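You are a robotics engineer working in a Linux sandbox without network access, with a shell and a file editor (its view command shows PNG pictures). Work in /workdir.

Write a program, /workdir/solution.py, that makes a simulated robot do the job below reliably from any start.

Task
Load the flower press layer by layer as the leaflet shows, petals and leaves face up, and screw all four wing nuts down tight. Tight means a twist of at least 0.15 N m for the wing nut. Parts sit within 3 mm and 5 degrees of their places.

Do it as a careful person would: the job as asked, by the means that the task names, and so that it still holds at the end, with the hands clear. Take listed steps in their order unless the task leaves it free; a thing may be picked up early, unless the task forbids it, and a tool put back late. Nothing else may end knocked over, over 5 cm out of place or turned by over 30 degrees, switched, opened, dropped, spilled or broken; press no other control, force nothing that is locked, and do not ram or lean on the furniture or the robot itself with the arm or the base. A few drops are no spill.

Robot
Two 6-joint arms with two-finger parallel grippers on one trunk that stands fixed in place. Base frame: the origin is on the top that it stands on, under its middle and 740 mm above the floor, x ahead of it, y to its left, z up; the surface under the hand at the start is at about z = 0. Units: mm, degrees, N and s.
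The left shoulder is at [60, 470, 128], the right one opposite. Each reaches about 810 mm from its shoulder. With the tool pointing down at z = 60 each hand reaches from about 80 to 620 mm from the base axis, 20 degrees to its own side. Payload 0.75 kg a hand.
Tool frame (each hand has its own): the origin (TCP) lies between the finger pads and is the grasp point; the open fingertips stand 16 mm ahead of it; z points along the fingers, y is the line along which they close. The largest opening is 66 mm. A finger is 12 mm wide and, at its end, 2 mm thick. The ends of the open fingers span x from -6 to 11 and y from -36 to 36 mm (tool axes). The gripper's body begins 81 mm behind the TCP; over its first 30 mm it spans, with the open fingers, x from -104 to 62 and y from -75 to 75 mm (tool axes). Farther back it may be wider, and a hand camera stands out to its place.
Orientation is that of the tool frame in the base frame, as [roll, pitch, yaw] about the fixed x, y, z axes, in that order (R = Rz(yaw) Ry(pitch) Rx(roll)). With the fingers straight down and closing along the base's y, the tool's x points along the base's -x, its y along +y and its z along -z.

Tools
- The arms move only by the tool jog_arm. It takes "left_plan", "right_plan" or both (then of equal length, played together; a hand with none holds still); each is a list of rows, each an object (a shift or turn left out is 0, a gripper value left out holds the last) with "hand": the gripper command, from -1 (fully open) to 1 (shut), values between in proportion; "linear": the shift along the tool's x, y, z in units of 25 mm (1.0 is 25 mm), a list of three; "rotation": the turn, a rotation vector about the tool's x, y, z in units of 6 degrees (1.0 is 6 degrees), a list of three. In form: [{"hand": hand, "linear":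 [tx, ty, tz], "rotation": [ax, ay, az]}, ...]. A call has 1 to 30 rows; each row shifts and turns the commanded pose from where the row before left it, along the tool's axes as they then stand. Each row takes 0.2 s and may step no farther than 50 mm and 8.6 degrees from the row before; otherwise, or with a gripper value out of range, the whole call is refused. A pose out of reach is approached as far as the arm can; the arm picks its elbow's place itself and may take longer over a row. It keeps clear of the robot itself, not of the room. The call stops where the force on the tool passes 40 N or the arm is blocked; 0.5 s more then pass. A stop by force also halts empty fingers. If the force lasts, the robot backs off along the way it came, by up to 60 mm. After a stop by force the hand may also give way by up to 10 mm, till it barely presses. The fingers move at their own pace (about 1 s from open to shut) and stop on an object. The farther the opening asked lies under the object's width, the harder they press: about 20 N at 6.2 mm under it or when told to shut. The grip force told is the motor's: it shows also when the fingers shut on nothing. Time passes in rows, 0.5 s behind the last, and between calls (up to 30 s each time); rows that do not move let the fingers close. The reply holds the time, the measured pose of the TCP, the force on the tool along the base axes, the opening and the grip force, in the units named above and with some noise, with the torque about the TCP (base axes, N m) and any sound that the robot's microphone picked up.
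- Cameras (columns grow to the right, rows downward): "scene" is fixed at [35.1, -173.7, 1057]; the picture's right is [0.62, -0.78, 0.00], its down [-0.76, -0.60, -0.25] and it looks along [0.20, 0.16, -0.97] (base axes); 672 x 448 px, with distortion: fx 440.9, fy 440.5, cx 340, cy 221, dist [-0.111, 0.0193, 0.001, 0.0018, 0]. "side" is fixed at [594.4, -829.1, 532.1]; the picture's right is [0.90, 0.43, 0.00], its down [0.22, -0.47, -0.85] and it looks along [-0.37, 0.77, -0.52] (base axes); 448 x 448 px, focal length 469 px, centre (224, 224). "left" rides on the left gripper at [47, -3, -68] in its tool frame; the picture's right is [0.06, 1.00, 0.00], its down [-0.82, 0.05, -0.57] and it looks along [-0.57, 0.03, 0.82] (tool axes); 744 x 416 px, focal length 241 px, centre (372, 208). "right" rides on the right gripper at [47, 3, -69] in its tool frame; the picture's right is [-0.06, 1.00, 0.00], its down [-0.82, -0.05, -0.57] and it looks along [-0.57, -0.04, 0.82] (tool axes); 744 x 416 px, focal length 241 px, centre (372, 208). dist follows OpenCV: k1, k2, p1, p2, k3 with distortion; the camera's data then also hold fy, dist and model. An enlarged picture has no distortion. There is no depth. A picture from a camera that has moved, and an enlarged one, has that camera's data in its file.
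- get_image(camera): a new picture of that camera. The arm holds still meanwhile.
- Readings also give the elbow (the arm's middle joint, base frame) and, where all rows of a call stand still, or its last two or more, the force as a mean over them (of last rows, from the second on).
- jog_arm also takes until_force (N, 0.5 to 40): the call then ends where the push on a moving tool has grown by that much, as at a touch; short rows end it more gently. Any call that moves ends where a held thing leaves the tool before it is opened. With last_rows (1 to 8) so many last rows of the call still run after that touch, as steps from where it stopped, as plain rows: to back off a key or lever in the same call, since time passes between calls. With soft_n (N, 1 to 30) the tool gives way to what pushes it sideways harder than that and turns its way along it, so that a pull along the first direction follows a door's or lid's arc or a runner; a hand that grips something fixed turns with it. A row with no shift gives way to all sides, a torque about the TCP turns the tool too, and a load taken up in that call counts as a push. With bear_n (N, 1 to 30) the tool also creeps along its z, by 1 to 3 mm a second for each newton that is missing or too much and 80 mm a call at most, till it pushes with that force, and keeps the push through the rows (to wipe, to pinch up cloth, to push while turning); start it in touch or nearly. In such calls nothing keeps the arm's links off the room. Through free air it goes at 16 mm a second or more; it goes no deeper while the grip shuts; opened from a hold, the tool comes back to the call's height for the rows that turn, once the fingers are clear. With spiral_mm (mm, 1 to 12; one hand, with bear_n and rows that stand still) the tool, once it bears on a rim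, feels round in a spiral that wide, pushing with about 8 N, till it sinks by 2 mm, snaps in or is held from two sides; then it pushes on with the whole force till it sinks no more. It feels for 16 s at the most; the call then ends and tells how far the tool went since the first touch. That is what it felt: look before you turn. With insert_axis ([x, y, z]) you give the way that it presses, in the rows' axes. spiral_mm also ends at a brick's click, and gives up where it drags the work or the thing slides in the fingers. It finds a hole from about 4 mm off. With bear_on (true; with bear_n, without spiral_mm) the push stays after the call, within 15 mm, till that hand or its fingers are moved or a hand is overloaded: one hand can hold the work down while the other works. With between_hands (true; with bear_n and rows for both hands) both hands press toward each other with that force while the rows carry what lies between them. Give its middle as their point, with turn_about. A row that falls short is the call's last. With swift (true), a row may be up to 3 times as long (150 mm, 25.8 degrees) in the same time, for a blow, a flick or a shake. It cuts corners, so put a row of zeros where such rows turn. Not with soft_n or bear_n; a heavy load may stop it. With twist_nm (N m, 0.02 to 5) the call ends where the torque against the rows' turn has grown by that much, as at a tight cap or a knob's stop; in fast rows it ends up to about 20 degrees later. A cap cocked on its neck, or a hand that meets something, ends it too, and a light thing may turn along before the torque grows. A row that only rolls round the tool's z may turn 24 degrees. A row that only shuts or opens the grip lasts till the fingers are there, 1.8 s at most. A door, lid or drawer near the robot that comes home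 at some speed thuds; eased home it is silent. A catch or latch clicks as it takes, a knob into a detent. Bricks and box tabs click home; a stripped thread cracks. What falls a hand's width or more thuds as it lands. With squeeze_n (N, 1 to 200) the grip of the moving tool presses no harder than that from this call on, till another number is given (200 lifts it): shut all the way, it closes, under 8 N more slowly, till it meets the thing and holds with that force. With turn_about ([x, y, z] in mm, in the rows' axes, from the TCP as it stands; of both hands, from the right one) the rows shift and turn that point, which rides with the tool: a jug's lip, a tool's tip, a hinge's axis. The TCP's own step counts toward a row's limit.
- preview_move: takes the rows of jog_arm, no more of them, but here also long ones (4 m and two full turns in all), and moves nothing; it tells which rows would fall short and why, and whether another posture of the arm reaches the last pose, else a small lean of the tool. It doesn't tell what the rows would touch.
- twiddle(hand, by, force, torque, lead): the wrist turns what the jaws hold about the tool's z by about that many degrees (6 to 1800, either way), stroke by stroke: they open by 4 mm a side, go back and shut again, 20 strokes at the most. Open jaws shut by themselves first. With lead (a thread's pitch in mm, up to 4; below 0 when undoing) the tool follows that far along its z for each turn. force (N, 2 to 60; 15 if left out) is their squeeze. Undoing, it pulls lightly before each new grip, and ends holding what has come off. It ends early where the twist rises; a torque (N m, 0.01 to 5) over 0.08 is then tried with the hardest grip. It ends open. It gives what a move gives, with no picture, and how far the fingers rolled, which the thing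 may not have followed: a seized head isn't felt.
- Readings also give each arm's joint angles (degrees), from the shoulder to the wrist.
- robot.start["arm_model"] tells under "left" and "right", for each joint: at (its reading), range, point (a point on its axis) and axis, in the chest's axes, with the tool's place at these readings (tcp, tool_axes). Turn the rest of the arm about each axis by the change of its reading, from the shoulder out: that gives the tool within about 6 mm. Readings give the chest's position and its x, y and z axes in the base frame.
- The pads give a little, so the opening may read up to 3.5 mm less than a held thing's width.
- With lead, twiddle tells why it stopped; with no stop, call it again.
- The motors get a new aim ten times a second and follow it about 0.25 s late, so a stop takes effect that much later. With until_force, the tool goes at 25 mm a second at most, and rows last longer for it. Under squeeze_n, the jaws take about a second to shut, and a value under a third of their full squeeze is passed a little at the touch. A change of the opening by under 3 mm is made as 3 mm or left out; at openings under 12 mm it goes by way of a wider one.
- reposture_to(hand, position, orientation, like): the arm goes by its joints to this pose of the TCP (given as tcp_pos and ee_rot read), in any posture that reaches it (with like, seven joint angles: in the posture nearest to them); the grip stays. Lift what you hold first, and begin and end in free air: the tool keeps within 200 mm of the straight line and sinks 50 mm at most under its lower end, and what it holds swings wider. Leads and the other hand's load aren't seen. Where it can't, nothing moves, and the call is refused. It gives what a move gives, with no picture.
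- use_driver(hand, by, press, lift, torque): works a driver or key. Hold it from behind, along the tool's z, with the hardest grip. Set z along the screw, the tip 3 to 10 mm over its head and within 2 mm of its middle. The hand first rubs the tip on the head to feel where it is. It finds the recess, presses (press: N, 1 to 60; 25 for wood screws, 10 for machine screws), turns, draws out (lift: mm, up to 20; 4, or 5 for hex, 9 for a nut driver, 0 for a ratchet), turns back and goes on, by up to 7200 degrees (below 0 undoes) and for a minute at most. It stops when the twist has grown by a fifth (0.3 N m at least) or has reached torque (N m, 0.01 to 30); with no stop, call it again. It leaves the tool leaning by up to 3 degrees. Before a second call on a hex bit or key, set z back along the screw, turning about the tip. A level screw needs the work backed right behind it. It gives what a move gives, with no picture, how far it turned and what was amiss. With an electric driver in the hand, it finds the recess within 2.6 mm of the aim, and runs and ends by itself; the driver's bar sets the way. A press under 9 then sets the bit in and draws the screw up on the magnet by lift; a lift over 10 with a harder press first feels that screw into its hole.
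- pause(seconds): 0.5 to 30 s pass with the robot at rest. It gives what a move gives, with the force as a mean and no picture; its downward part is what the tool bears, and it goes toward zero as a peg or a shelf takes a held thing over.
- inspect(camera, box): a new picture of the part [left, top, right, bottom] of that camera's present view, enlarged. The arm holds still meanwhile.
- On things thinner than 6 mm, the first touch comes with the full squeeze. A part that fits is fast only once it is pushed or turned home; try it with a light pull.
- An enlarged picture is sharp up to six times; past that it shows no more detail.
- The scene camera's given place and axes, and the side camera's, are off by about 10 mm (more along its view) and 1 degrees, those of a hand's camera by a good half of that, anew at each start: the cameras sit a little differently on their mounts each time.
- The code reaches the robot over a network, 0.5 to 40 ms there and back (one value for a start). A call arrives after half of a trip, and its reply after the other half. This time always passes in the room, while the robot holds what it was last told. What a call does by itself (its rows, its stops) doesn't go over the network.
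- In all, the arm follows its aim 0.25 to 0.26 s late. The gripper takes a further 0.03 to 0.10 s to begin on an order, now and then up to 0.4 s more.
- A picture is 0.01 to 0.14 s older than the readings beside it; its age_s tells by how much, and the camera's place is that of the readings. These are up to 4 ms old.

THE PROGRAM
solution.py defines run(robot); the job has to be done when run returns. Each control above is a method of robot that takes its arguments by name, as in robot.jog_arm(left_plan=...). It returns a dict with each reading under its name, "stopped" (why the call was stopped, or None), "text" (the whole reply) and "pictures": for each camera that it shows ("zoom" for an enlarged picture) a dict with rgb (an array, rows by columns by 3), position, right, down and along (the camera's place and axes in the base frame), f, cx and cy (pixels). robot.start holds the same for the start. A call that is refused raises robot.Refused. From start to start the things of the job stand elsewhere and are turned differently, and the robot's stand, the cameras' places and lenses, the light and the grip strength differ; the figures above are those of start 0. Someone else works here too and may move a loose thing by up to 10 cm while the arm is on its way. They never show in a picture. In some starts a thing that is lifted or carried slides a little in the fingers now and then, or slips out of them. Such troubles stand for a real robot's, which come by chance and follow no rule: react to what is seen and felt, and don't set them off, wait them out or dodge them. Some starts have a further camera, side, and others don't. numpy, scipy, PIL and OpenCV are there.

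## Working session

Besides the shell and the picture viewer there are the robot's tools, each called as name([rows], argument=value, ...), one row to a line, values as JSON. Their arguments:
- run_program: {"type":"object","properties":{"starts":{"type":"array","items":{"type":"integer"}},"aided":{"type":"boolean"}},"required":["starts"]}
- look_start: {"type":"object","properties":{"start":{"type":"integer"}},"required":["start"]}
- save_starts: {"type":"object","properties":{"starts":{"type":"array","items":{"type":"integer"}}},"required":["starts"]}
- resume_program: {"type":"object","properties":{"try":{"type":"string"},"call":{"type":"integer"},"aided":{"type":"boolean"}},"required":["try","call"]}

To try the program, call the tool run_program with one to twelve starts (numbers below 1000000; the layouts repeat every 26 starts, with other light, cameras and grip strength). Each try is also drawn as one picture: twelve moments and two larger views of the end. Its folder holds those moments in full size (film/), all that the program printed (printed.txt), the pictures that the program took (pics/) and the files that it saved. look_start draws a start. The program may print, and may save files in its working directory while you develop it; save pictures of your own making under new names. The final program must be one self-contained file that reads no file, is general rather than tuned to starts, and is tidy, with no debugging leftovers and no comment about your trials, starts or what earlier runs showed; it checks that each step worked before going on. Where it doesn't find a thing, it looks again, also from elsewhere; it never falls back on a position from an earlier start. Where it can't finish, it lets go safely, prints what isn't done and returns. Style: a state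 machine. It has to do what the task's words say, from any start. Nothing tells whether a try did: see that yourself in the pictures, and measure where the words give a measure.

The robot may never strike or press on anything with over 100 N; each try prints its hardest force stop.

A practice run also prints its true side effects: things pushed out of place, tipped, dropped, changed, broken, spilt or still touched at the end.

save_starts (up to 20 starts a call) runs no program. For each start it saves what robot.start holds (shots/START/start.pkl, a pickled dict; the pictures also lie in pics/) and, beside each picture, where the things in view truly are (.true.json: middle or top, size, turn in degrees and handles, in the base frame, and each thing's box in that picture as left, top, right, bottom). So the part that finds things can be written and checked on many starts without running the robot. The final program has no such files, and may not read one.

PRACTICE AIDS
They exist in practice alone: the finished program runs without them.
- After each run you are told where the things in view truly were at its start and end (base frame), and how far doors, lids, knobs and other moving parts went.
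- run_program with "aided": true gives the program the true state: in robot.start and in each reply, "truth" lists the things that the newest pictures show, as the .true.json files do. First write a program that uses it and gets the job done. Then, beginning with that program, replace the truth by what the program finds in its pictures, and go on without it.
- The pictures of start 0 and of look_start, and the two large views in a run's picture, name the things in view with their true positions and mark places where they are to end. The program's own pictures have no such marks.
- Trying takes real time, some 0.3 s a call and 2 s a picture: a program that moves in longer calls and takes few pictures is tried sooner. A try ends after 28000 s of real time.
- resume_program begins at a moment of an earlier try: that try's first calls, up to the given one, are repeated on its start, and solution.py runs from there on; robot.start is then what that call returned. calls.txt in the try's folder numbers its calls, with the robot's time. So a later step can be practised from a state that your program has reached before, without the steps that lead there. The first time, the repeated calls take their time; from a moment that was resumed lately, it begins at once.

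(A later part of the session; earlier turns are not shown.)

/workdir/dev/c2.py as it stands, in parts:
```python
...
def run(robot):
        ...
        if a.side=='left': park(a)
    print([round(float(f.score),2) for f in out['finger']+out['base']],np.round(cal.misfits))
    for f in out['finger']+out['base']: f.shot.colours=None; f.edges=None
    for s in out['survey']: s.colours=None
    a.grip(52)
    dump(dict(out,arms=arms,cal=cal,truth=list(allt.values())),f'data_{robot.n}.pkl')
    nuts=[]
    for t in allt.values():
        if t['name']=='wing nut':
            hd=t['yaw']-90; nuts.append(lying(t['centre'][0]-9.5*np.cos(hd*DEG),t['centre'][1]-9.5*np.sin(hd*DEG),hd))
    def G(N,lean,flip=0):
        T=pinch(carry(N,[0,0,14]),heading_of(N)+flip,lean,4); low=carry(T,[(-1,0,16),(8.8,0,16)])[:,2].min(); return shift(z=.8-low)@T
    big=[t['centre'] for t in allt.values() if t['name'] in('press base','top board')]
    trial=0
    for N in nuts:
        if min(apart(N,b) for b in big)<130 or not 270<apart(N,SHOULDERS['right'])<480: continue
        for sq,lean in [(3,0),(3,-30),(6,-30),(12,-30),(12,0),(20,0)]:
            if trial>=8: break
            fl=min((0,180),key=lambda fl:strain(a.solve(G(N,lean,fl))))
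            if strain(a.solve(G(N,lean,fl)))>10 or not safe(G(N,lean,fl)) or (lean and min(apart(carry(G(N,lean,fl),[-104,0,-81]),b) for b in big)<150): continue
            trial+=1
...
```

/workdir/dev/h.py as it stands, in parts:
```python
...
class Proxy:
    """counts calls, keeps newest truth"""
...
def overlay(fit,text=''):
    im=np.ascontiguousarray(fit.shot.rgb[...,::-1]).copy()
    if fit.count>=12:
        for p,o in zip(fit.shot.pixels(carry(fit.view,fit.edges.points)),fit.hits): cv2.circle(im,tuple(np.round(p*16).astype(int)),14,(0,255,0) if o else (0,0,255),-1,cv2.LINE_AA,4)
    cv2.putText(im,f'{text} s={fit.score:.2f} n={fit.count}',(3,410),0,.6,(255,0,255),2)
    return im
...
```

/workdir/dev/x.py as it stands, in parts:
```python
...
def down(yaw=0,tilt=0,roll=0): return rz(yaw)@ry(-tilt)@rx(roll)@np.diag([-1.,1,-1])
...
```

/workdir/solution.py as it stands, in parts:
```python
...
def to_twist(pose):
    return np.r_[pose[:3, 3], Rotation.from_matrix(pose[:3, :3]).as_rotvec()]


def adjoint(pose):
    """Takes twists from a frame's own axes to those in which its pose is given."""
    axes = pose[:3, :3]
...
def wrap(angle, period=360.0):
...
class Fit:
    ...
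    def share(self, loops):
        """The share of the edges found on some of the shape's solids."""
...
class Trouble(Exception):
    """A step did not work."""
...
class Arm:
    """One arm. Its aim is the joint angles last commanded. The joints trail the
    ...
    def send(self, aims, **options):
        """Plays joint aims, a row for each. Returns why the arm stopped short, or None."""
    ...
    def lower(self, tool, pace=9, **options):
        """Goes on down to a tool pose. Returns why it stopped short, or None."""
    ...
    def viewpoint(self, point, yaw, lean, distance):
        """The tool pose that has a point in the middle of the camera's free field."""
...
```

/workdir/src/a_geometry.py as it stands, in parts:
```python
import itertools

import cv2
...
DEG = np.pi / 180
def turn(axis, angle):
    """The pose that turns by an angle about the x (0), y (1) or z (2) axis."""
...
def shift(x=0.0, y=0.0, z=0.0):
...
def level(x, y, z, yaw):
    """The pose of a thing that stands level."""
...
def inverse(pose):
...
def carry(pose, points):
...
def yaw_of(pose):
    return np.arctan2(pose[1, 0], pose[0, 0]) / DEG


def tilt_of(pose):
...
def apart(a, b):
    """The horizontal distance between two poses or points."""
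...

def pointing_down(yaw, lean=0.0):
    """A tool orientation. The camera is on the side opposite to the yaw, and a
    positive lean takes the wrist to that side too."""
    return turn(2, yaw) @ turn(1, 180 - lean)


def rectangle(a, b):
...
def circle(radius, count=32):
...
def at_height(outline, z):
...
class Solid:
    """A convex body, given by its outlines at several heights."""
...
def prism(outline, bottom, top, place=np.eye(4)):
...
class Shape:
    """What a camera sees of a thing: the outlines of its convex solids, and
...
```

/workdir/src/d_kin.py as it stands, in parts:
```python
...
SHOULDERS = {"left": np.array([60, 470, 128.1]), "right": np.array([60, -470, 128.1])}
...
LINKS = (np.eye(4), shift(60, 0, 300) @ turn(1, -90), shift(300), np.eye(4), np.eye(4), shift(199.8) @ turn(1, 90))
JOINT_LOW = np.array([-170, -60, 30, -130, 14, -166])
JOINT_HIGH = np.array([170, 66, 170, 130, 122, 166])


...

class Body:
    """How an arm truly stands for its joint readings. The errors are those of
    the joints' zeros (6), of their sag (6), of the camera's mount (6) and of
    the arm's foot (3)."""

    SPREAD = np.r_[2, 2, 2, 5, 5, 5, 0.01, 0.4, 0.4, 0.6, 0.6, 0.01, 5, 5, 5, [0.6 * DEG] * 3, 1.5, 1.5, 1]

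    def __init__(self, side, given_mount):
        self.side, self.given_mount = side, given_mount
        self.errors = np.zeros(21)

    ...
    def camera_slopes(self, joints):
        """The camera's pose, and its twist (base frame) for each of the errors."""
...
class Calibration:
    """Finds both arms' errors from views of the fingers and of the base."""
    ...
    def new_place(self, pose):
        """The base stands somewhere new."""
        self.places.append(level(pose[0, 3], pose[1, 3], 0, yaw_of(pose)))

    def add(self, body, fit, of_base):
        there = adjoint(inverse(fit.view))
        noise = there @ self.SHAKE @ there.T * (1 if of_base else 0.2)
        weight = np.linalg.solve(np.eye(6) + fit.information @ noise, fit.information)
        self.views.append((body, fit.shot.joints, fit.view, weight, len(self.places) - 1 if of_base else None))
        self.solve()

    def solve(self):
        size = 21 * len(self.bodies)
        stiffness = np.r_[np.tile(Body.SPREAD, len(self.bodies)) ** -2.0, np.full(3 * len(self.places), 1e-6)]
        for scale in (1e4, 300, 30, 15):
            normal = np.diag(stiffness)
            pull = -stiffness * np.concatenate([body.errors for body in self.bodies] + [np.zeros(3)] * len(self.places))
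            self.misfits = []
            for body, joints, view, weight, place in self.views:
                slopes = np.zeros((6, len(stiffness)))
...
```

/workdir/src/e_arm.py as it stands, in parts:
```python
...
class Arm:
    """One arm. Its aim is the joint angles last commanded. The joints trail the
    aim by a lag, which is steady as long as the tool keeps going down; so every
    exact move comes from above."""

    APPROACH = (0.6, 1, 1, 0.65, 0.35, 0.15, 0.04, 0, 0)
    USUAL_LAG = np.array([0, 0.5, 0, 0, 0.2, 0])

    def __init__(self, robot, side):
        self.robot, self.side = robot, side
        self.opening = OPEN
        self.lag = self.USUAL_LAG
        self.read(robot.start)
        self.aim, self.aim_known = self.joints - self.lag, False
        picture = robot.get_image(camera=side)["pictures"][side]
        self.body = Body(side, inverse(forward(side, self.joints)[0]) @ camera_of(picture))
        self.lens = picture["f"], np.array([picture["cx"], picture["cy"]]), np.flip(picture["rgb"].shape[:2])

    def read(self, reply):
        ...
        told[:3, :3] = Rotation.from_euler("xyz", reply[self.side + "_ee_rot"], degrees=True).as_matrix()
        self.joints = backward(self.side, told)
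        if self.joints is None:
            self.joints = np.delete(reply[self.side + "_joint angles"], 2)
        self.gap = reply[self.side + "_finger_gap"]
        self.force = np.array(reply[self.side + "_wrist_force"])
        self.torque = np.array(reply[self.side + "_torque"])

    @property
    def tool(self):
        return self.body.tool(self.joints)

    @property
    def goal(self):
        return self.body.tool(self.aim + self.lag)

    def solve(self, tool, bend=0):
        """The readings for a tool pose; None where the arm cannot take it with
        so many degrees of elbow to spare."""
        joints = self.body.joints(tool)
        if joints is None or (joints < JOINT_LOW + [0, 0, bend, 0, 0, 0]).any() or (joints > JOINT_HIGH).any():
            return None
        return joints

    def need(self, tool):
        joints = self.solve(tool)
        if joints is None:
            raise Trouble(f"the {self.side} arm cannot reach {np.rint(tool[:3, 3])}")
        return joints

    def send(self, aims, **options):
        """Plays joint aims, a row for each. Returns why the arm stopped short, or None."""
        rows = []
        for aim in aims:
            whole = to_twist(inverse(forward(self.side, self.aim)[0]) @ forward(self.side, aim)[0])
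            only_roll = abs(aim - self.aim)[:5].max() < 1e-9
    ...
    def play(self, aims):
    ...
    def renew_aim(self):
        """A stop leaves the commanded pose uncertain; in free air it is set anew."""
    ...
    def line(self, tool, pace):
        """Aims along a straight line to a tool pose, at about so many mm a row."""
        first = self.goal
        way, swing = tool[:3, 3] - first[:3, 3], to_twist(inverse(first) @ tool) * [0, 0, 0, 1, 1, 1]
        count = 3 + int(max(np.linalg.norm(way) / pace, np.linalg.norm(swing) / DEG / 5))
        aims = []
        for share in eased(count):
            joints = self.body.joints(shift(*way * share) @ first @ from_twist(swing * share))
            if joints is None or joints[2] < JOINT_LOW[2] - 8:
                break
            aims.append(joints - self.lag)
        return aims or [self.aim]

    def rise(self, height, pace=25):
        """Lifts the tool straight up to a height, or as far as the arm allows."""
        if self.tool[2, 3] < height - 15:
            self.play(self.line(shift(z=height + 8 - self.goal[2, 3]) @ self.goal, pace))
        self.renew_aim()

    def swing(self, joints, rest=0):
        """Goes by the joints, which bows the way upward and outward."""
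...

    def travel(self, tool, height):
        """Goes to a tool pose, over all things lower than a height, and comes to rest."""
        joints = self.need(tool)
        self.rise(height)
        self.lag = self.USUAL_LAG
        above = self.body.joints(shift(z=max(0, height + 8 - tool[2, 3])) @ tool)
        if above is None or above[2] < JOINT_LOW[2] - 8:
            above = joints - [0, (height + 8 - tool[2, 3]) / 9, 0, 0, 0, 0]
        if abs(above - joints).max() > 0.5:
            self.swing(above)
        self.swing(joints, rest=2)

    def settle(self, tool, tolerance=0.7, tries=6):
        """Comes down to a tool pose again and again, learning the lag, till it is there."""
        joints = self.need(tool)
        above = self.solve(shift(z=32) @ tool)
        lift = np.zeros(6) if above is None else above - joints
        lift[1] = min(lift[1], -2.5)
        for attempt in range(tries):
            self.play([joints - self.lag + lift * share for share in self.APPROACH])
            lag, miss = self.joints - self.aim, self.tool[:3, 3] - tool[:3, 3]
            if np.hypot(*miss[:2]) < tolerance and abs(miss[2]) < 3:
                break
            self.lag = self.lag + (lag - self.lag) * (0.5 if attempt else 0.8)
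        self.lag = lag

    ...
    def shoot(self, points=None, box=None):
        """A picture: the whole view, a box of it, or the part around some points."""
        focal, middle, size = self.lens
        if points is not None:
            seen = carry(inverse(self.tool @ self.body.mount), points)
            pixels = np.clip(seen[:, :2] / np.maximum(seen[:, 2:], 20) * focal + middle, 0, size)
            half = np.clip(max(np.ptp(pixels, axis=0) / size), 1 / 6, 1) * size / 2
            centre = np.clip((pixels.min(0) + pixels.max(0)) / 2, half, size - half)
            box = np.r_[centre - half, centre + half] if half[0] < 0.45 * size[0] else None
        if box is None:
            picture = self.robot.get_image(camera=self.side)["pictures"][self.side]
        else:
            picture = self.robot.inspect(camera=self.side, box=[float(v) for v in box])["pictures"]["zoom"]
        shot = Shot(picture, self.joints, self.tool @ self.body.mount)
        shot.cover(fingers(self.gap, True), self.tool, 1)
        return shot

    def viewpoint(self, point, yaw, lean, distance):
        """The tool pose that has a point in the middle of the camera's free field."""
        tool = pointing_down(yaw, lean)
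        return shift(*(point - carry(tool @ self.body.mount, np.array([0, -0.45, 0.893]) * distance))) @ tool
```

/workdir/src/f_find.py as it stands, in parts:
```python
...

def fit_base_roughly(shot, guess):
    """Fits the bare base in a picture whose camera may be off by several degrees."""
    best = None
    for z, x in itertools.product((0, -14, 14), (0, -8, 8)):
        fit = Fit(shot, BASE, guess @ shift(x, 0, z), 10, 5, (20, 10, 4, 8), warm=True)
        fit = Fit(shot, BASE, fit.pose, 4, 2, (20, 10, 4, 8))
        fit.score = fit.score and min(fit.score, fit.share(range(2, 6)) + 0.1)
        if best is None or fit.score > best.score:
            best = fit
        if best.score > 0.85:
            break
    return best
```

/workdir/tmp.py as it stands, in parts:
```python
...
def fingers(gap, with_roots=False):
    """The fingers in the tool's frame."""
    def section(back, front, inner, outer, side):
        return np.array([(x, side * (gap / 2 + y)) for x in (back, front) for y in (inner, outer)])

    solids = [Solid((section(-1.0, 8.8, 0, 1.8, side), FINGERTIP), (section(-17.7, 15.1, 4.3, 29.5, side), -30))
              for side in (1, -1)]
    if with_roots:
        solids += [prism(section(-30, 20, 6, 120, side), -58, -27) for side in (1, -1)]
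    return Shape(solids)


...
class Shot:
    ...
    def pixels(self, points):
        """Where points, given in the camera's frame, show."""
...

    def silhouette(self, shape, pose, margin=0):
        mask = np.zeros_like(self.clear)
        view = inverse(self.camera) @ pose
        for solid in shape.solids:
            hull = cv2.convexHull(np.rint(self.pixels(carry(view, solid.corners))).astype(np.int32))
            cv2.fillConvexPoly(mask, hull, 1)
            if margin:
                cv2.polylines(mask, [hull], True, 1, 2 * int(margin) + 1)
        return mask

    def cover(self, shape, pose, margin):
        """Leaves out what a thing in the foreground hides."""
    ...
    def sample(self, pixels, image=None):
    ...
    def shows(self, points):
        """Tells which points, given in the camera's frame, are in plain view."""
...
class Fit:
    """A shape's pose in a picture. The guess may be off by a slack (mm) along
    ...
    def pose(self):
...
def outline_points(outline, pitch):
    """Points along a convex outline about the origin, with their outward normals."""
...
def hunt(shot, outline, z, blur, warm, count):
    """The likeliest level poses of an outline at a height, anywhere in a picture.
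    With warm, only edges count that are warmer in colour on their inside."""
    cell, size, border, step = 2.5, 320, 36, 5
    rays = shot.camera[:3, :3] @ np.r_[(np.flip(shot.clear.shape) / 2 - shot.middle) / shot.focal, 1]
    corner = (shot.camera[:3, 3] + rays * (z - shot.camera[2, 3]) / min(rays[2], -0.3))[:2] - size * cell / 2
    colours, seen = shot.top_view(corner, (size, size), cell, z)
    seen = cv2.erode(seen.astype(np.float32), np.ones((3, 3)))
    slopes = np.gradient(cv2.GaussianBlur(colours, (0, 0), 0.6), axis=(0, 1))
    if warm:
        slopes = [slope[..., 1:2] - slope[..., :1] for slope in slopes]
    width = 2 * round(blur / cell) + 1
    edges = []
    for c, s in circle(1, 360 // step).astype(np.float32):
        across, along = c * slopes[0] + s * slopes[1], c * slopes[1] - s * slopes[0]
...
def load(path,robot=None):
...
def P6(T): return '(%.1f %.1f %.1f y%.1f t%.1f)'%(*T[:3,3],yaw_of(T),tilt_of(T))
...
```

```bash
cd /workdir; cp -r src /tmp/src_old; python3 - <<'EOF'
import re
p='src/d_kin.py'; s=open(p).read()
s=s.replace('''JOINT_LOW = np.array([-170, -60, 30, -130, 14, -166])
JOINT_HIGH = np.array([170, 66, 170, 130, 122, 166])
''','''JOINT_LOW = {"left": np.array([-170, -20, 30, -130, 25, -166]), "right": np.array([-170, -40, 30, -130, 25, -166])}
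JOINT_HIGH = np.array([170, 66, 156, 130, 122, 166])
EASY_LOW = np.array([-170, -15, 62, -60, 38, -150])
EASY_HIGH = np.array([170, 50, 146, 60, 108, 150])
''')
s=s.replace('''

class Body:''','''

def strain(joints):
    """How many degrees the joints are beyond the range in which the arm works well."""
    return np.maximum(np.maximum(EASY_LOW - joints, joints - EASY_HIGH), 0).sum()


class Body:''')
open(p,'w').write(s)

p='src/a_geometry.py'; s=open(p).read()
s=s.replace('import itertools\n','import enum\nimport itertools\nfrom typing import NamedTuple\n')
s=s.replace('''def pointing_down(''','''def bearing(vector):
    return np.arctan2(vector[1], vector[0]) / DEG


def levelled(pose):
    return level(*pose[:3, 3], yaw_of(pose))


def pointing_down(''')
s=s.replace('''    return np.arctan2(pose[1, 0], pose[0, 0]) / DEG
''','''    return bearing(pose[:2, 0])
''')
open(p,'w').write(s)
EOF
cat > src/b_things.py <<'EOF'


# ---------------------------------------------------------------------------
# The parts of the press, each with its origin under its middle, and the hand
# ---------------------------------------------------------------------------
STUDS = rectangle(62, 28)[[0, 2, 1, 3]]
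STUD_TOP = 73.3
BASE_TOP = 22.2
RACK_TOP = 16.0
PLANK = rectangle(75, 41)
SHEET = np.array([(73, -11), (73, 11), (54, 30), (-54, 30),
                  (-73, 11), (-73, -11), (-54, -30), (54, -30)], float)
WING = np.array([(6.3, 2.8), (11.2, 4.5), (16, 11.3), (16.35, 16.2), (14, 19), (9.2, 18), (5.1, 8.9)])
OPEN = 66.0
FINGERTIP = 16.0


def ring(radius, height, bevel=0.35, place=np.eye(4)):
    return Solid((circle(radius - bevel), 0), (circle(radius), bevel),
                 (circle(radius), height - bevel), (circle(radius - bevel), height), place=place)


def stud(place, bottom):
    return Solid((circle(3, 16), bottom), (circle(3, 16), STUD_TOP - 1.7), (circle(2.05, 16), STUD_TOP),
                 place=shift(*place))


def board_solids(bottom):
    knob = Solid((circle(8), 19.5), (circle(13), 24.5), (circle(13), 34.5), (circle(8.5), 38.5), place=shift(z=bottom))
    return [prism(PLANK, bottom, bottom + 12.7), knob]


def sheet(thickness):
    return Shape([prism(SHEET, 0, thickness)], [(SHEET, thickness)])


class Kind(NamedTuple):
    """A kind of part: its height, how wide the hand opens for it and how hard it squeezes."""
    name: str
    shape: Shape
    height: float
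    opening: float
    squeeze: float


CARD = Kind("card", sheet(3), 3, OPEN, 5)
PINK = Kind("pink blotter", sheet(2), 2, OPEN, 5)
GREEN = Kind("green blotter", sheet(2), 2, OPEN, 5)
WHITE = Kind("white blotter", sheet(2), 2, OPEN, 5)
PAD = Kind("pad", sheet(5), 5, OPEN, 5)
BOARD = Kind("top board", Shape(board_solids(0), [(PLANK, 12.7)]), 12.5, 50, 200)
COLLAR = Kind("collar", Shape([ring(9, 9)], [(circle(8.65), 9), (circle(4.5), 9)]), 9, 38, 12)
NUT = Kind("wing nut", Shape([ring(7.05, 9.1)] + [prism(WING, -1.45, 1.45, turn(2, side) @ turn(0, 90))
                                                  for side in (0, 180)]), 19, 42, 12)
SHEETS = (CARD, PINK, GREEN, WHITE, PAD)
LEAFLET = (CARD, PINK, CARD, GREEN, CARD, WHITE, CARD, PAD, BOARD)
BASE = Shape([prism(PLANK, 0, 8.7), prism(PLANK, 8.7, BASE_TOP)] + [stud(place, BASE_TOP) for place in STUDS],
             [(PLANK, BASE_TOP)])


def lying(x, y, heading):
    """The pose of a wing nut that lies on the table, its axis along a heading."""
    return level(x, y, 7.05, heading) @ turn(2, 90) @ turn(0, 90)


class Part:
    """A loose part, and where it was last seen."""

    def __init__(self, kind, pose):
        self.kind, self.pose = kind, pose

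    @property
    def shape(self):
        return self.kind.shape

    @property
    def lies(self):
        return tilt_of(self.pose) > 45

    @property
    def frame(self):
        """The frame that grips refer to: level, unless the part rests aslant."""
        if self.lies:
            return level(*self.pose[:2, 3], 0, bearing(self.pose[:2, 2]))
        return self.pose if self.kind in LEAFLET and tilt_of(self.pose) > 3 else levelled(self.pose)


class Press:
    """The base and what is on it. Collars and nuts are kept by the number of their stud."""

    def __init__(self):
        self.pose = None
        self.layers, self.collars, self.nuts = [], set(), {}

    @property
    def top(self):
        return BASE_TOP + sum(kind.height for kind in self.layers)

    def stud(self, number):
        return self.pose @ shift(*STUDS[number])

    @property
    def shape(self):
        if not self.layers:
            return BASE
        if BOARD not in self.layers:
            return Shape(BASE.solids, [(PLANK, BASE_TOP)], [prism(SHEET * [1.01, 1.03], BASE_TOP, self.top)])
        under = self.top - BOARD.height
        screens = [prism(SHEET, BASE_TOP, under)]
        screens += [ring(10, 9, place=shift(*STUDS[k], self.top)) for k in self.collars]
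        screens += [ring(17, 26, place=shift(*STUDS[k], self.top + COLLAR.height)) for k in self.nuts]
        return Shape(BASE.solids[:2] + [stud(place, self.top) for place in STUDS] + board_solids(under),
                     [(PLANK, self.top)], screens)


def fingers(gap, with_roots=False):
    """The fingers in the tool's frame."""
    def section(back, front, inner, outer, side):
        return np.array([(x, side * (gap / 2 + y)) for x in (back, front) for y in (inner, outer)])

    solids = [Solid((section(-1.0, 8.8, 0, 1.8, side), FINGERTIP), (section(-17.7, 15.1, 4.3, 29.5, side), -30))
              for side in (1, -1)]
    if with_roots:
        solids += [prism(section(-30, 20, 6, 120, side), -58, -27) for side in (1, -1)]
    return Shape(solids)


def lattice(pitch, *sections):
    """Points that fill a body given by its sections (z, x from and to, y from and to)."""
    def spaced(first, last):
        return np.linspace(first, last, 2 + int(np.max(np.abs(np.subtract(last, first))) // pitch))

    return np.array([(x, y, z) for first, last in zip(sections, sections[1:]) for z, *box in spaced(first, last)
                     for x in spaced(*box[:2]) for y in spaced(*box[2:])])


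FINGER_POINTS = np.vstack([lattice(4.5, (16, -1, 9, 0, 2), (-5, -10, 12, 2, 15)),
                           lattice(9, (-5, -10, 12, 2, 15), (-30, -22, 18, 4, 30))])
HAND_POINTS = np.vstack([lattice(18, (-32, -22, 22, -62, 62), (-70, -22, 22, -62, 62)),
                         lattice(18, (-75, -30, 30, -75, 75), (-105, -30, 30, -75, 75)),
                         lattice(18, (-68, 35, 64, -15, 15), (-98, 35, 64, -15, 15)),
                         lattice(18, (-88, -122, -112, -24, 24), (-115, -137, -50, -24, 24), (-150, -100, -45, -24, 24)),
                         lattice(30, (-110, -40, 40, -40, 40), (-250, -40, 40, -40, 40))])


def finger_points(gap):
    return np.vstack([(FINGER_POINTS + [0, gap / 2, 0]) * [1, side, 1] for side in (1, -1)])


def pinch(height, yaw, lean, depth):
    """A grip whose fingertips reach a depth past a point above a part's origin."""
    return shift(z=height) @ pointing_down(yaw, lean) @ shift(-4, 0, depth - FINGERTIP)


def wing_grip(yaw, lean):
    """A grip on the wing tips of a lying nut, with the fingertips just clear of the table."""
    grip = shift(14, 0, 7.05) @ pointing_down(yaw, lean) @ shift(-4 - lean / 14, 0, -10)
    lowest = carry(grip, finger_points(0))[:, 2].min()
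    return grip @ shift(z=(lowest - 0.8) / np.cos(lean * DEG))


def body_grip(yaw, height):
    """A grip on the body of an upright nut, with its wings between the fingers."""
    return shift(z=height + FINGERTIP) @ pointing_down(yaw) @ shift(-1.5)
EOF
cat > src/e_a_room.py <<'EOF'


# ---------------------------------------------------------------------------
# A map of how high things stand on the table
# ---------------------------------------------------------------------------
MAST = np.array([-12.0, 0.0])
LEFT_WALL = 600


def off_mat(shot):
    """Tells which pixels show something else than the mat, the least red thing there is."""
    redness = shot.colours[..., 0] - shot.colours[..., 1]
    return (redness > np.percentile(redness[shot.clear > 0], 20) + 0.11).astype(np.uint8)


def disc(radius):
    return cv2.getStructuringElement(cv2.MORPH_ELLIPSE, (2 * radius + 1, 2 * radius + 1))


class Room:
    """The table is free where it has been seen bare. What else has been seen is
    taken to be as high as the rack, or to rise like the leaflet at the far side."""

    CORNER, SIZE, CELL = np.array([-150.0, -800.0]), (360, 640), 2.5
    CLUTTER, UNSEEN, FAR_SIDE = 25, 90, 480

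    def __init__(self):
        self.seen, self.bare = np.zeros(self.SIZE, bool), np.zeros(self.SIZE, bool)
        self.x, self.y = self.CORNER[:, None, None] + np.indices(self.SIZE) * self.CELL
        self.build()

    def carve(self, shot, things):
        """Learns from a picture; the table under and behind the known things is bare."""
        covered = off_mat(shot)
        for thing in things:
            covered &= 1 - shot.silhouette(thing.shape, thing.pose, shot.focal / 70)
        points = carry(inverse(shot.camera), np.c_[self.x.ravel(), self.y.ravel(), np.zeros(self.x.size)])
        seen = (shot.shows(points) & (points[:, 2] < 650)).reshape(self.SIZE)
        covered = shot.sample(shot.pixels(points).reshape(*self.SIZE, 2), covered.astype(np.float32)) > 0.5
        covered = cv2.morphologyEx((covered & seen).astype(np.uint8), cv2.MORPH_OPEN, disc(1))
        self.seen |= seen
        self.bare |= seen & (cv2.morphologyEx(covered, cv2.MORPH_CLOSE, disc(5)) == 0)

    def build(self):
        heights = np.where(self.bare, 0, np.where(self.seen, self.CLUTTER, self.UNSEEN)).astype(np.float32)
        for row in np.flatnonzero(self.x[:, 0] > self.FAR_SIDE):
            heights[row] = np.where(self.bare[row], 0, np.maximum(heights[row], heights[row - 1] + 1.5 * self.CELL))
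        for x, y, radius, height in ((0, 0, 46, 36), (0, 0, 33, 76), (60, 470, 105, 200), (60, -470, 105, 200)):
            heights[np.hypot(self.x - x, self.y - y) < radius] = height
        self.fixed = heights
        self.space = cv2.distanceTransform((heights == 0).astype(np.uint8), cv2.DIST_L2, 5) * self.CELL
        self.furnish([])

    def furnish(self, things):
        """Draws the things that the hand has to keep clear of."""
        heights = self.fixed.copy()
        solids = [carry(thing.pose, solid.corners) for thing in things
                  for solid in thing.shape.solids + thing.shape.screens]
        for corners in solids:
            layer = np.zeros(self.SIZE, np.float32)
            cv2.fillConvexPoly(layer, cv2.convexHull(np.fliplr(self.cells(corners)).astype(np.int32)), corners[:, 2].max())
            np.maximum(heights, layer, out=heights)
        self.tight, self.wide = cv2.dilate(heights, disc(1)), cv2.dilate(heights, disc(6))

    def cells(self, points):
        return np.clip(np.rint((points[..., :2] - self.CORNER) / self.CELL).astype(int), 0, np.subtract(self.SIZE, 1))

    def at(self, grid, points):
        cells = self.cells(points)
        return grid[cells[..., 0], cells[..., 1]]

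    def intrusion(self, points, margin):
        """How far points come into a margin over the things, or near the mast or the wall."""
        over = self.at(self.wide, points) + margin - points[:, 2]
        beside = np.maximum(35 + margin - np.linalg.norm(points[:, :2] - MAST, axis=1), points[:, 1] - LEFT_WALL)
        return max(0, over.max(), beside.max())

    def crowding(self, points, floor):
        """How many finger points are in things that stand higher than a floor."""
        heights = self.at(self.tight, points)
        return ((heights > floor) & (heights + 1 > points[:, 2])).sum()
EOF
git mv 2>/dev/null; mv src/e_arm.py src/e_b_arm.py; python3 - <<'EOF'
p='/workdir/src/e_b_arm.py'; s=open(p).read()
s=s.replace('''    def __init__(self, robot, side):
        self.robot, self.side = robot, side
        self.opening = OPEN
''','''    def __init__(self, robot, side, room):
        self.robot, self.side, self.room = robot, side, room
        self.opening = OPEN
        self.load, self.hold = None, None
''')
s=s.replace('''    exact move comes from above."""
''','''    exact move comes from above. Its load is the part that it carries, and its
    hold that part's pose in the tool's frame."""
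''')
s=s.replace('''    def solve(self, tool, bend=0):
        """The readings for a tool pose; None where the arm cannot take it with
        so many degrees of elbow to spare."""
        joints = self.body.joints(tool)
        if joints is None or (joints < JOINT_LOW + [0, 0, bend, 0, 0, 0]).any() or (joints > JOINT_HIGH).any():
            return None
        return joints
''','''    @property
    def carried(self):
        """The pose of the load."""
        return self.tool @ self.hold

    def solve(self, tool):
        """The readings for a tool pose; None where the arm cannot take it."""
        joints = self.body.joints(tool)
        if joints is None or (joints < JOINT_LOW[self.side]).any() or (joints > JOINT_HIGH).any():
            return None
        return joints

    def effort(self, tool, gap=OPEN, floor=0):
        """How ill a tool pose suits the arm and the room; infinite if it is out of reach."""
        joints = self.solve(tool)
        if joints is None:
            return np.inf
        return (strain(joints) + 5 * self.room.intrusion(carry(tool, HAND_POINTS), 4)
                + 3 * self.room.crowding(carry(tool, finger_points(gap)), floor))
''')
s=s.replace("joints[2] < JOINT_LOW[2] - 8:\n                break","joints[2] < JOINT_LOW[self.side][2] - 8:\n                break")
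a=s.index('    def travel('); b=s.index('    def settle(')
s=s[:a]+'''    def raised(self, joints, height):
        """The joints with the tool at a height or above; where the arm is too short, it tips back."""
        tool = self.body.tool(joints)
        lift = height - tool[2, 3]
        if lift <= 0:
            return joints
        above = self.solve(shift(z=lift) @ tool)
        return joints - [0, lift / apart(tool, SHOULDERS[self.side]) / DEG, 0, 0, 0, 0] if above is None else above

    def route(self, joints):
        """The lowest way to some joints on which hand and load are clear of all things."""
        points = [HAND_POINTS, finger_points(self.gap)[::3]]
        if self.load:
            corners = carry(self.hold, self.load.shape.corners)
            points += [np.linspace(corners, corners.mean(0), 4).reshape(-1, 3)]
        points, here = np.vstack(points), self.aim + self.lag
        hub = np.array([35, 0, 90, 0, 90, 0.0])
        hubs = [np.r_[hub[:5], roll] for roll in (here[5], joints[5])]
        best = np.inf, None
        for height, by_hub in itertools.product((40, 60, 80, 100, 120, 145, 170, 200, 240), (False, True)):
            detour = height / 20 + 12 * by_hub
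            if detour < best[0]:
                stops = [self.raised(here, height), *hubs * by_hub, self.raised(joints, height)]
                way = np.vstack([np.linspace(a, b, 2 + int(abs((b - a) * [3, 3, 3, 1, 1, 1]).max() / 7))
                                 for a, b in zip(stops, stops[1:])])
                worst = max(self.room.intrusion(carry(self.body.tool(q), points), 16) for q in way)
                best = min(best, (detour + 2 * worst, stops), key=lambda option: option[0])
        return best[1]

    def travel(self, tool):
        """Goes to a tool pose, over all things on the way, and comes to rest."""
        joints = self.need(tool)
        stops = self.route(joints)
        self.rise(self.body.tool(stops[0])[2, 3])
        self.lag = self.USUAL_LAG
        for stop in stops[1:]:
            if min(abs(stop - joints).max(), abs(stop - self.aim - self.lag).max()) > 0.5:
                self.swing(stop)
        self.swing(joints, rest=2)
        self.renew_aim()

'''+s[b:]
s=s.replace('''        if self.tool[2, 3] < height - 15:
            self.play(self.line(shift(z=height + 8 - self.goal[2, 3]) @ self.goal, pace))
        self.renew_aim()
''','''        if self.tool[2, 3] < height - 8:
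            self.play(self.line(shift(z=height + 8 - self.goal[2, 3]) @ self.goal, pace))
            self.renew_aim()
''')
s=s.replace('''        shot.cover(fingers(self.gap, True), self.tool, 1)
        return shot
''','''        shot.cover(fingers(self.gap, True), self.tool, 1)
        return shot

    def shoot_at(self, shape, pose, margin):
        """A picture of a thing and of a margin around it."""
        corners = carry(pose, shape.corners)
        return self.shoot(np.vstack([corners + offset for offset in at_height(rectangle(margin, margin), 0)]))
''')
open(p,'w').write(s)
EOF
python3 - <<'EOF'
import pickle
d=pickle.load(open('/workdir/shots/0/start.pkl','rb'))
print(d['arm_model']['right'].keys() if isinstance(d['arm_model']['right'],dict) else type(d['arm_model']['right']))
for j in d['arm_model']['right'].get('joints',[]): print(j)
EOF
```

```text
dict_keys(['at', 'range', 'point', 'axis', 'slides', 'tcp', 'tool_axes'])
```

```bash
cd /workdir; python3 - <<'EOF'
p='/workdir/src/e_b_arm.py'; s=open(p).read()
s=s.replace('''        self.rise(self.body.tool(stops[0])[2, 3])
        self.lag = self.USUAL_LAG
''','''        self.rise(self.body.tool(stops[0])[2, 3])
        self.renew_aim()
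        self.lag = self.USUAL_LAG
''')
s=s.replace('''        self.swing(joints, rest=2)
        self.renew_aim()
''','''        self.swing(joints, rest=2)
        self.lag = (self.joints - self.aim) * [0, 1, 1, 0, 1, 0]
''')
open(p,'w').write(s)
p='/workdir/src/c_shot.py'; s=open(p).read()
s=s.replace('''    def silhouette(''','''    def point(self, pixel, z):
        """The point at a height that shows at a pixel."""
        ray = self.camera[:3, :3] @ np.r_[(pixel - self.middle) / self.focal, 1]
        return self.camera[:3, 3] + ray * (z - self.camera[2, 3]) / min(ray[2], -0.3)

    def silhouette(''')
open(p,'w').write(s)
p='/workdir/src/f_find.py'; s=open(p).read()
s=s.replace('''    rays = shot.camera[:3, :3] @ np.r_[(np.flip(shot.clear.shape) / 2 - shot.middle) / shot.focal, 1]
    corner = (shot.camera[:3, 3] + rays * (z - shot.camera[2, 3]) / min(rays[2], -0.3))[:2] - size * cell / 2
''','''    corner = shot.point(np.flip(shot.clear.shape) / 2, z)[:2] - size * cell / 2
''')
open(p,'w').write(s)
EOF
cat > dev/s1.py <<'EOF'
import time
def revive(s,body):
    s.colours=np.log(cv2.GaussianBlur(s.rgb.astype(np.float32),(0,0),0.8)+12); s.camera=body.tool(s.joints)@body.mount; return s
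import __main__
class U(pickle.Unpickler):
    def persistent_load(s,k): return None if k=='ROBOT' else globals().get(k,None)
for f in ['runs/016_start9/data.pkl']+sorted(glob.glob('runs/02[234]_start*/data_*.pkl')):
    try: d=U(open(f,'rb')).load()
    except Exception as e: print(f,e); continue
    print(f,list(d))
    if 'arms' not in d: continue
    for s in d['survey']:
        if s.side!='left': continue
        revive(s,d['arms']['left'].body); t=time.time()
        mat=np.median(s.colours[(off_mat(s)==0)&(s.clear>0)],0)
        G=hunt(s,SHEET,19,2.5,False,10); t1=time.time()-t
        print(' shot',mat,'%.1fs'%t1)
        for g in G:
            fit=Fit(s,CARD.shape,g@shift(z=16),4,4,(4,3,1,4))
            pts=carry(fit.view,at_height(np.vstack([outline_points(SHEET*k,8)[0] for k in(.85,.92)]),3))
            c=np.median(s.sample(s.pixels(pts)[None])[0],0)-mat
            print('   ',P6(fit.pose),'%.2f'%fit.score,fit.count,'vis %.2f'%s.shows(pts).mean(),np.array([c.mean(),c[0]-c[1],c[2]-c[1]]))
EOF
cat src/[a-f]_*.py dev/h.py dev/s1.py > tmp.py; python3 tmp.py 2>&1 | head -60
```

```text
runs/016_start9/data.pkl ['survey', 'base', 'finger', 'bodies', 'place']
runs/024_start5/data_52.pkl ['survey', 'finger', 'base', 'arms', 'cal', 'truth']
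 shot [4.98 5.2  5.1 ] 0.3s
    (176.4 309.0 11.3 y164.6 t1.0) 0.82 307 vis 1.00 [-0.2   0.45 -0.31]
    (312.5 180.1 12.6 y166.8 t0.7) 0.62 204 vis 1.00 [0.21 0.25 0.  ]
    (156.5 220.7 12.6 y164.3 t0.6) 0.95 273 vis 0.94 [-0.34  0.45 -0.33]
    (279.9 207.5 16.8 y143.9 t0.1) 0.26 228 vis 1.00 [-0.34  0.54 -0.2 ]
    (357.4 214.3 16.4 y83.1 t0.1) 0.47 188 vis 1.00 [0.   0.47 0.06]
    (314.7 240.5 15.8 y1.2 t0.1) 0.45 201 vis 1.00 [-0.52  0.49 -0.3 ]
    (221.9 199.6 14.9 y161.4 t0.1) 0.28 263 vis 1.00 [-0.32  0.47 -0.29]
    (242.0 384.2 16.3 y34.5 t0.2) 0.57 224 vis 1.00 [-0.66  0.47 -0.36]
    (254.4 277.2 15.9 y81.5 t0.2) 0.44 228 vis 1.00 [-0.48  0.47 -0.31]
    (240.2 230.0 16.7 y48.5 t0.1) 0.44 235 vis 1.00 [-0.35  0.47 -0.3 ]
 shot [4.98 5.21 5.11] 0.3s
    (338.5 248.1 13.8 y163.7 t0.4) 0.85 267 vis 0.84 [0.12 0.48 0.06]
    (542.7 168.3 15.8 y88.0 t0.1) 0.41 182 vis 1.00 [ 0.05  0.31 -0.05]
    (365.7 327.2 15.4 y163.8 t0.3) 0.64 266 vis 0.89 [-0.75  0.24 -0.04]
    (546.7 249.6 16.0 y17.5 t0.3) 0.56 156 vis 1.00 [ 0.16  0.26 -0.01]
    (370.0 197.9 15.1 y81.2 t0.4) 0.35 273 vis 1.00 [0.07 0.5  0.06]
    (529.0 112.5 14.9 y69.4 t0.8) 0.36 187 vis 1.00 [-0.14  0.4  -0.28]
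    (509.4 196.3 15.2 y93.8 t0.3) 0.47 195 vis 1.00 [ 0.12  0.25 -0.01]
    (502.9 283.2 15.3 y93.3 t0.2) 0.49 164 vis 0.85 [-0.03  0.3  -0.05]
    (323.5 165.5 14.0 y168.3 t0.7) 0.70 231 vis 0.70 [0.38 0.25 0.03]
    (406.4 253.3 15.8 y27.5 t0.2) 0.36 240 vis 1.00 [-0.44  0.19 -0.03]
 shot [4.74 4.98 4.86] 0.3s
    (396.6 402.1 13.7 y167.9 t0.5) 0.69 285 vis 1.00 [ 0.27  0.13 -0.17]
    (381.0 317.9 13.7 y167.2 t0.4) 0.62 300 vis 1.00 [-0.19  0.25  0.06]
    (361.7 231.1 23.5 y166.4 t1.4) 0.98 253 vis 0.81 [0.38 0.46 0.09]
    (388.0 186.0 16.0 y80.0 t0.1) 0.32 295 vis 1.00 [0.1  0.67 0.05]
    (553.2 284.6 16.1 y119.2 t0.2) 0.50 193 vis 1.00 [0.4  0.27 0.02]
    (431.6 350.6 14.0 y80.3 t0.3) 0.53 248 vis 1.00 [-0.19  0.24  0.05]
    (345.8 135.2 16.9 y170.8 t0.3) 0.40 219 vis 0.68 [0.52 0.26 0.04]
    (409.5 271.4 17.1 y77.3 t0.2) 0.34 271 vis 1.00 [-0.19  0.27  0.05]
    (443.2 398.0 16.2 y-2.8 t0.1) 0.22 247 vis 1.00 [ 0.01 -0.   -0.01]
    (362.2 409.5 14.6 y167.0 t0.1) 0.43 273 vis 0.94 [-0.01  0.41 -0.26]
 shot [4.86 5.1  4.99] 0.3s
    (197.7 381.9 10.2 y167.3 t1.0) 0.80 279 vis 1.00 [-0.05  0.47 -0.3 ]
    (332.6 258.8 14.1 y164.8 t0.3) 0.58 192 vis 1.00 [0.31 0.46 0.07]
    (213.3 465.2 15.3 y163.2 t0.1) 0.65 273 vis 1.00 [-0.11  0.47 -0.32]
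    (180.9 294.1 15.1 y167.1 t0.6) 0.90 292 vis 1.00 [-0.04  0.47 -0.31]
    (348.6 341.1 16.7 y165.6 t0.2) 0.57 168 vis 1.00 [-0.27  0.28  0.04]
    (163.9 206.3 18.5 y166.6 t0.8) 0.51 245 vis 0.81 [-0.19  0.48 -0.32]
    (297.9 439.3 15.4 y165.0 t0.3) 0.47 214 vis 1.00 [-0.29  0.48 -0.33]
    (314.9 309.2 15.1 y76.3 t0.3) 0.43 210 vis 1.00 [-0.18  0.38  0.05]
    (292.3 250.7 16.3 y14.8 t0.3) 0.33 222 vis 1.00 [-0.14  0.46 -0.3 ]
    (377.7 419.4 14.7 y166.0 t0.5) 0.72 124 vis 0.71 [ 0.07  0.14 -0.2 ]
```

```bash
cd /workdir; df -h . | tail -1; python3 - <<'EOF'
p='/workdir/src/f_find.py'; s=open(p).read()
a=s.index('def fit_base_roughly')
s=s[:a]+'''def best_fit(fits, enough=0.9):
    """The best of some fits, which are made only till one is good enough."""
    best = None
    for fit in fits:
        if best is None or fit.score > best.score:
            best = fit
        if best.score > enough:
            break
    return best


def fit_wood(shot, shape, guess, telling, rough):
    """Fits the press or the board, whose telling solids have to show. With rough,
    the camera may be off by several degrees."""
    def attempt(x, z):
        doubt = (20, 10, 4, 8) if rough else (8, 2, 0.7, 5)
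        fit = Fit(shot, shape, guess @ shift(x, 0, z), 10, 5, doubt, warm=True)
        fit = Fit(shot, shape, fit.pose, 4, 2, doubt)
        fit.score = fit.score and min(fit.score, fit.share(telling) + 0.1)
        return fit

    return best_fit((attempt(x, z) for z in (0, -14, 14)[:1 + 2 * rough] for x in (0, -8, 8)), 0.85)


def specks(shot, things):
    """The places of small things on the mat."""
    covered = off_mat(shot) & shot.clear
    for thing in things:
        covered &= 1 - shot.silhouette(thing.shape, thing.pose, shot.focal / 100)
    covered = cv2.morphologyEx(cv2.morphologyEx(covered, cv2.MORPH_OPEN, disc(1)), cv2.MORPH_CLOSE, disc(3))
    _, _, boxes, middles = cv2.connectedComponentsWithStats(covered)
    for (left, top, width, height, area), middle in zip(boxes[1:], middles[1:]):
        point = shot.point(middle, 6)
        scale = carry(inverse(shot.camera), point)[2] / shot.focal
        whole = shot.clear[top - 2:top + height + 2, left - 2:left + width + 2].all()
        if whole and 70 < area * scale ** 2 < 900 and max(width, height) * scale < 50:
            yield point


def fit_small_part(shot, point):
    """The collar or wing nut at a point, however it lies, and how sure that is."""
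    x, y = point[:2]
    guesses = [(COLLAR, level(x, y, 0, 0))] + [(NUT, level(x, y, 0, yaw)) for yaw in range(0, 180, 30)]
    guesses += [(NUT, lying(x, y, heading) @ shift(z=-8)) for heading in range(0, 360, 30)]
    fits = []
    for kind, guess in guesses:
        doubt = (4, 1.5, 7 if tilt_of(guess) else 0.5, 12 if kind is NUT else 0.1)
        fit = Fit(shot, kind.shape, guess, 5, 15 * (kind is NUT), doubt)
        fits.append((fit.score, Part(kind, fit.pose)))
    return max(fits, key=lambda pair: pair[0])


def colour_of_mat(shot):
    return np.median(shot.colours[(off_mat(shot) == 0) & (shot.clear > 0)], axis=0)


def tints(shot, view, points, mat):
    """How much redder and bluer than the mat some points of a thing are."""
    points = carry(view, points)
    colours = shot.sample(shot.pixels(points)[None])[0][shot.shows(points)] - mat
    return colours[:, [0, 2]] - colours[:, [1]]


def kind_of_sheet(fit, mat):
    """Tells the sheets apart by the tint of their border, and by whether petals or leaves show."""
    border = tints(fit.shot, fit.view, at_height(outline_points(SHEET * 0.88, 5)[0], 3), mat)
    middle = tints(fit.shot, fit.view, lattice(3, (3, -50, 50, -12, 12), (3, -50, 50, -12, 12)), mat)
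    if min(len(border), len(middle)) < 20:
        return None
    tint = np.median(border, axis=0)
    flowered = (np.linalg.norm(middle - tint, axis=1) > 0.12).mean() > 0.25
    fit.looks = np.r_[tint, (np.linalg.norm(middle - tint, axis=1) > 0.12).mean()]
    known = {PINK: (0.47, 0.07), GREEN: (0.13, -0.18), WHITE: (0.25, 0.03)} if flowered else {
        CARD: (0.47, -0.32), PAD: (0.25, 0.05)}
    kind = min(known, key=lambda kind: np.linalg.norm(tint - known[kind]))
    return kind if np.linalg.norm(tint - known[kind]) < 0.17 else None
'''
open(p,'w').write(s)
p='/workdir/src/d_kin.py'; s=open(p).read()
s=s.replace('''        self.places.append(level(pose[0, 3], pose[1, 3], 0, yaw_of(pose)))
''','''        self.places.append(level(pose[0, 3], pose[1, 3], 0, yaw_of(pose)))
        self.solve()

    def count(self, body):
        """How many views of the base agree for an arm."""
        return sum(view[0] is body and view[4] is not None and misfit < 40
                   for view, misfit in zip(self.views, self.misfits))

    def gain(self, body, joints, distance):
        """How much a view of the base from there would tell."""
        slopes = np.zeros((6, len(self.covariance)))
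        own = slopes[:, 21 * self.bodies.index(body):][:, :21]
        own[:] = adjoint(inverse(self.places[-1])) @ body.camera_slopes(joints)[1]
        slopes[[0, 1, 5], [-3, -2, -1]] = -1
        noise = self.SHAKE * (distance / 190) ** 2
        return np.linalg.slogdet(np.eye(6) + np.linalg.solve(noise, slopes @ self.covariance @ slopes.T))[1]
''')
open(p,'w').write(s)
EOF
cat > src/g_plan.py <<'EOF'


# ---------------------------------------------------------------------------
# Choosing among ways to do a thing, and where the press should stand
# ---------------------------------------------------------------------------
def easiest(options, effort, limit=80):
    """Of options (bias, choice), the choice with the least bias plus effort."""
    least, best = limit, None
    for bias, choice in sorted(options, key=lambda option: option[0]):
        if bias >= least:
            break
        cost = bias + effort(choice)
        if cost < least:
            least, best = cost, choice
    if best is None:
        raise Trouble("there is no room for the hand")
    return best


def awkwardness(pose, with_left):
    """By how many mm the press stands too far for exact work, or too near the mast."""
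    studs = carry(pose, at_height(STUDS, 0))
    cost = (max(0, max(apart(stud, SHOULDERS["right"]) for stud in studs) - 510)
            + 3 * max(0, 175 - min(apart(stud, MAST) for stud in studs)))
    if with_left:
        cost += min(max(0, apart(carry(pose, [75 * end, 0, 0]), SHOULDERS["left"]) - 515)
                    + 3 * max(0, 75 - apart(carry(pose, [170 * end, 0, 0]), MAST)) for end in (1, -1))
    return cost


def dragged(pose, number, heading):
    """The poses that the press takes, every 15 mm, as it trails one of its studs."""
    pivot = pose @ shift(*STUDS[number])
    angle = wrap(bearing(pivot[:2, 3] - pose[:2, 3]) - heading)
    for length in range(15, 400, 15) if abs(angle) < 110 else ():
        swing = 2 * np.arctan(np.tan(angle * DEG / 2) * np.exp(-length / 160)) / DEG - angle
        yield shift(*carry(turn(2, heading), [length, 0, 0])) @ pivot @ turn(2, swing) @ shift(*-STUDS[number])


def in_the_way(part, pose):
    """Whether a part is too near the press in a pose."""
    points = carry(part.pose, at_height(outline_points(PLANK, 20)[0], 0) if part.kind is BOARD else part.shape.corners)
    return np.maximum(abs(carry(inverse(pose), points)[:, :2]) - PLANK[1], 0).sum(1).min() < 16


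def drags(pose, room, parts, with_left):
    """Ways (cost, (stud, path, parts in the way)) to drag the press to a better place."""
    outline = at_height(outline_points(PLANK, 12)[0], 0)
    margin = min(14, room.at(room.space, carry(pose, outline)).min())
    present = awkwardness(pose, with_left)
    for number, heading in itertools.product(range(4), range(0, 360, 10)):
        path, blocking = [], []
        for step in dragged(pose, number, heading):
            cost = awkwardness(step, with_left)
            if room.at(room.space, carry(step, outline)).min() < margin or cost > present + 40:
                break
            path = path + [step]
            blocking = blocking + [part for part in parts if part not in blocking and in_the_way(part, step)]
            if cost < present - 5:
                yield cost + 5 * len(blocking) + len(path) / 5, (number, path, blocking)
EOF
cat > src/h_job.py <<'EOF'


# ---------------------------------------------------------------------------
# The job
# ---------------------------------------------------------------------------
SURE = 0.6
PARKING = {"left": shift(290, 470, 260) @ pointing_down(0), "right": shift(290, -520, 260) @ pointing_down(0)}
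LOOKOUTS = {"left": [(200, 130), (400, 130), (400, 330), (200, 330)],
            "right": [(280, -170), (250, 50), (440, 20), (450, -170), (450, -400), (280, -400), (110, -330), (110, -130)]}
FREE_FIELD = (186, 0, 558, 208)
WRIST_ROLL = np.array([0, 0, 0, 0, 0, 1.0])
PITCH = 1.0
TIGHT = 0.3


class State(enum.Enum):
    PREPARE = enum.auto()
    CHOOSE = enum.auto()
    FIND_PRESS = enum.auto()
    CALIBRATE = enum.auto()
    SURVEY = enum.auto()
    MOVE_PRESS = enum.auto()
    SIGHT_PRESS = enum.auto()
    LAY_LAYER = enum.auto()
    SET_COLLAR = enum.auto()
    STAND_NUT = enum.auto()
    START_NUT = enum.auto()
    RUN_DOWN = enum.auto()
    TIGHTEN = enum.auto()
    RECOVER = enum.auto()
    FINISH = enum.auto()
    DONE = enum.auto()


class Job:
    """A state machine. Each state is the method of its name and returns the next
    state; a step that does not work raises Trouble, which leads to RECOVER."""

    def __init__(self, robot):
        self.robot, self.room, self.press, self.parts = robot, Room(), Press(), []
        self.left, self.right = Arm(robot, "left", self.room), Arm(robot, "right", self.room)
        self.arm = self.right
        self.calibration = Calibration([self.left.body, self.right.body])
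        self.calibrated, self.surveyed, self.mat = set(), set(), {}
        self.press_found, self.sighted_by = False, None
        self.drags_left, self.searches, self.troubles = 5, 0, []
        self.loose, self.tight = [], set()
        self.origin = None
        self.state = State.PREPARE

    def run(self):
        while self.state is not State.DONE:
            try:
                self.state = getattr(self, self.state.name.lower())()
            except (Trouble, self.robot.Refused) as trouble:
                self.state = self.after(trouble)

    def after(self, trouble):
        print(f"{self.state.name}: {trouble}")
        progress = len(self.press.layers) + len(self.press.collars) + len(self.press.nuts)
        self.troubles.append(progress)
        if self.state is State.FINISH:
            return State.DONE
        return State.RECOVER if self.troubles.count(progress) < 8 else State.FINISH

    # -- The states ---------------------------------------------------------

    def prepare(self):
        """Parks the arms, and finds from the fingers how each camera sits."""
        for arm in (self.right, self.left):
            arm.opening = 40
            arm.travel(PARKING[arm.side])
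            shot = arm.shoot(box=(272, 104, 472, 216))
            shot.clear[3:-3, 3:-3] = 1
            fit = Fit(shot, fingers(arm.gap), arm.tool, 10, 0, (8, 8, 0.6, 0.6))
            fit = Fit(shot, fingers(arm.gap), fit.pose, 2, 0, (8, 8, 0.6, 0.6))
            if fit.score > 0.7:
                self.calibration.add(arm.body, fit, False)
            arm.grip(OPEN)
        return State.CHOOSE

    def choose(self):
        """Takes the first thing that is still to be done."""
        press = self.press
        self.mind()
        if not self.press_found:
            return State.FIND_PRESS
        sheets_left = press.wanted in SHEETS
        misplaced = self.drags_left and awkwardness(press.pose, sheets_left) > (25 if press.layers else 8)
        self.use(self.left if sheets_left and self.right in self.surveyed and not misplaced else self.right)
        if self.arm not in self.calibrated:
            return State.CALIBRATE
        if self.arm not in self.surveyed:
            return State.SURVEY
        if misplaced:
            return State.MOVE_PRESS
        if press.wanted:
            return State.LAY_LAYER if self.sighted_by is self.arm else State.SIGHT_PRESS
        if len(press.collars) < 4:
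            return State.SET_COLLAR
        if self.loose:
            return State.RUN_DOWN
        if len(press.nuts) < 4:
            return State.STAND_NUT if self.next_part(NUT).lies else State.START_NUT
        return State.TIGHTEN if len(self.tight) < 4 else State.FINISH
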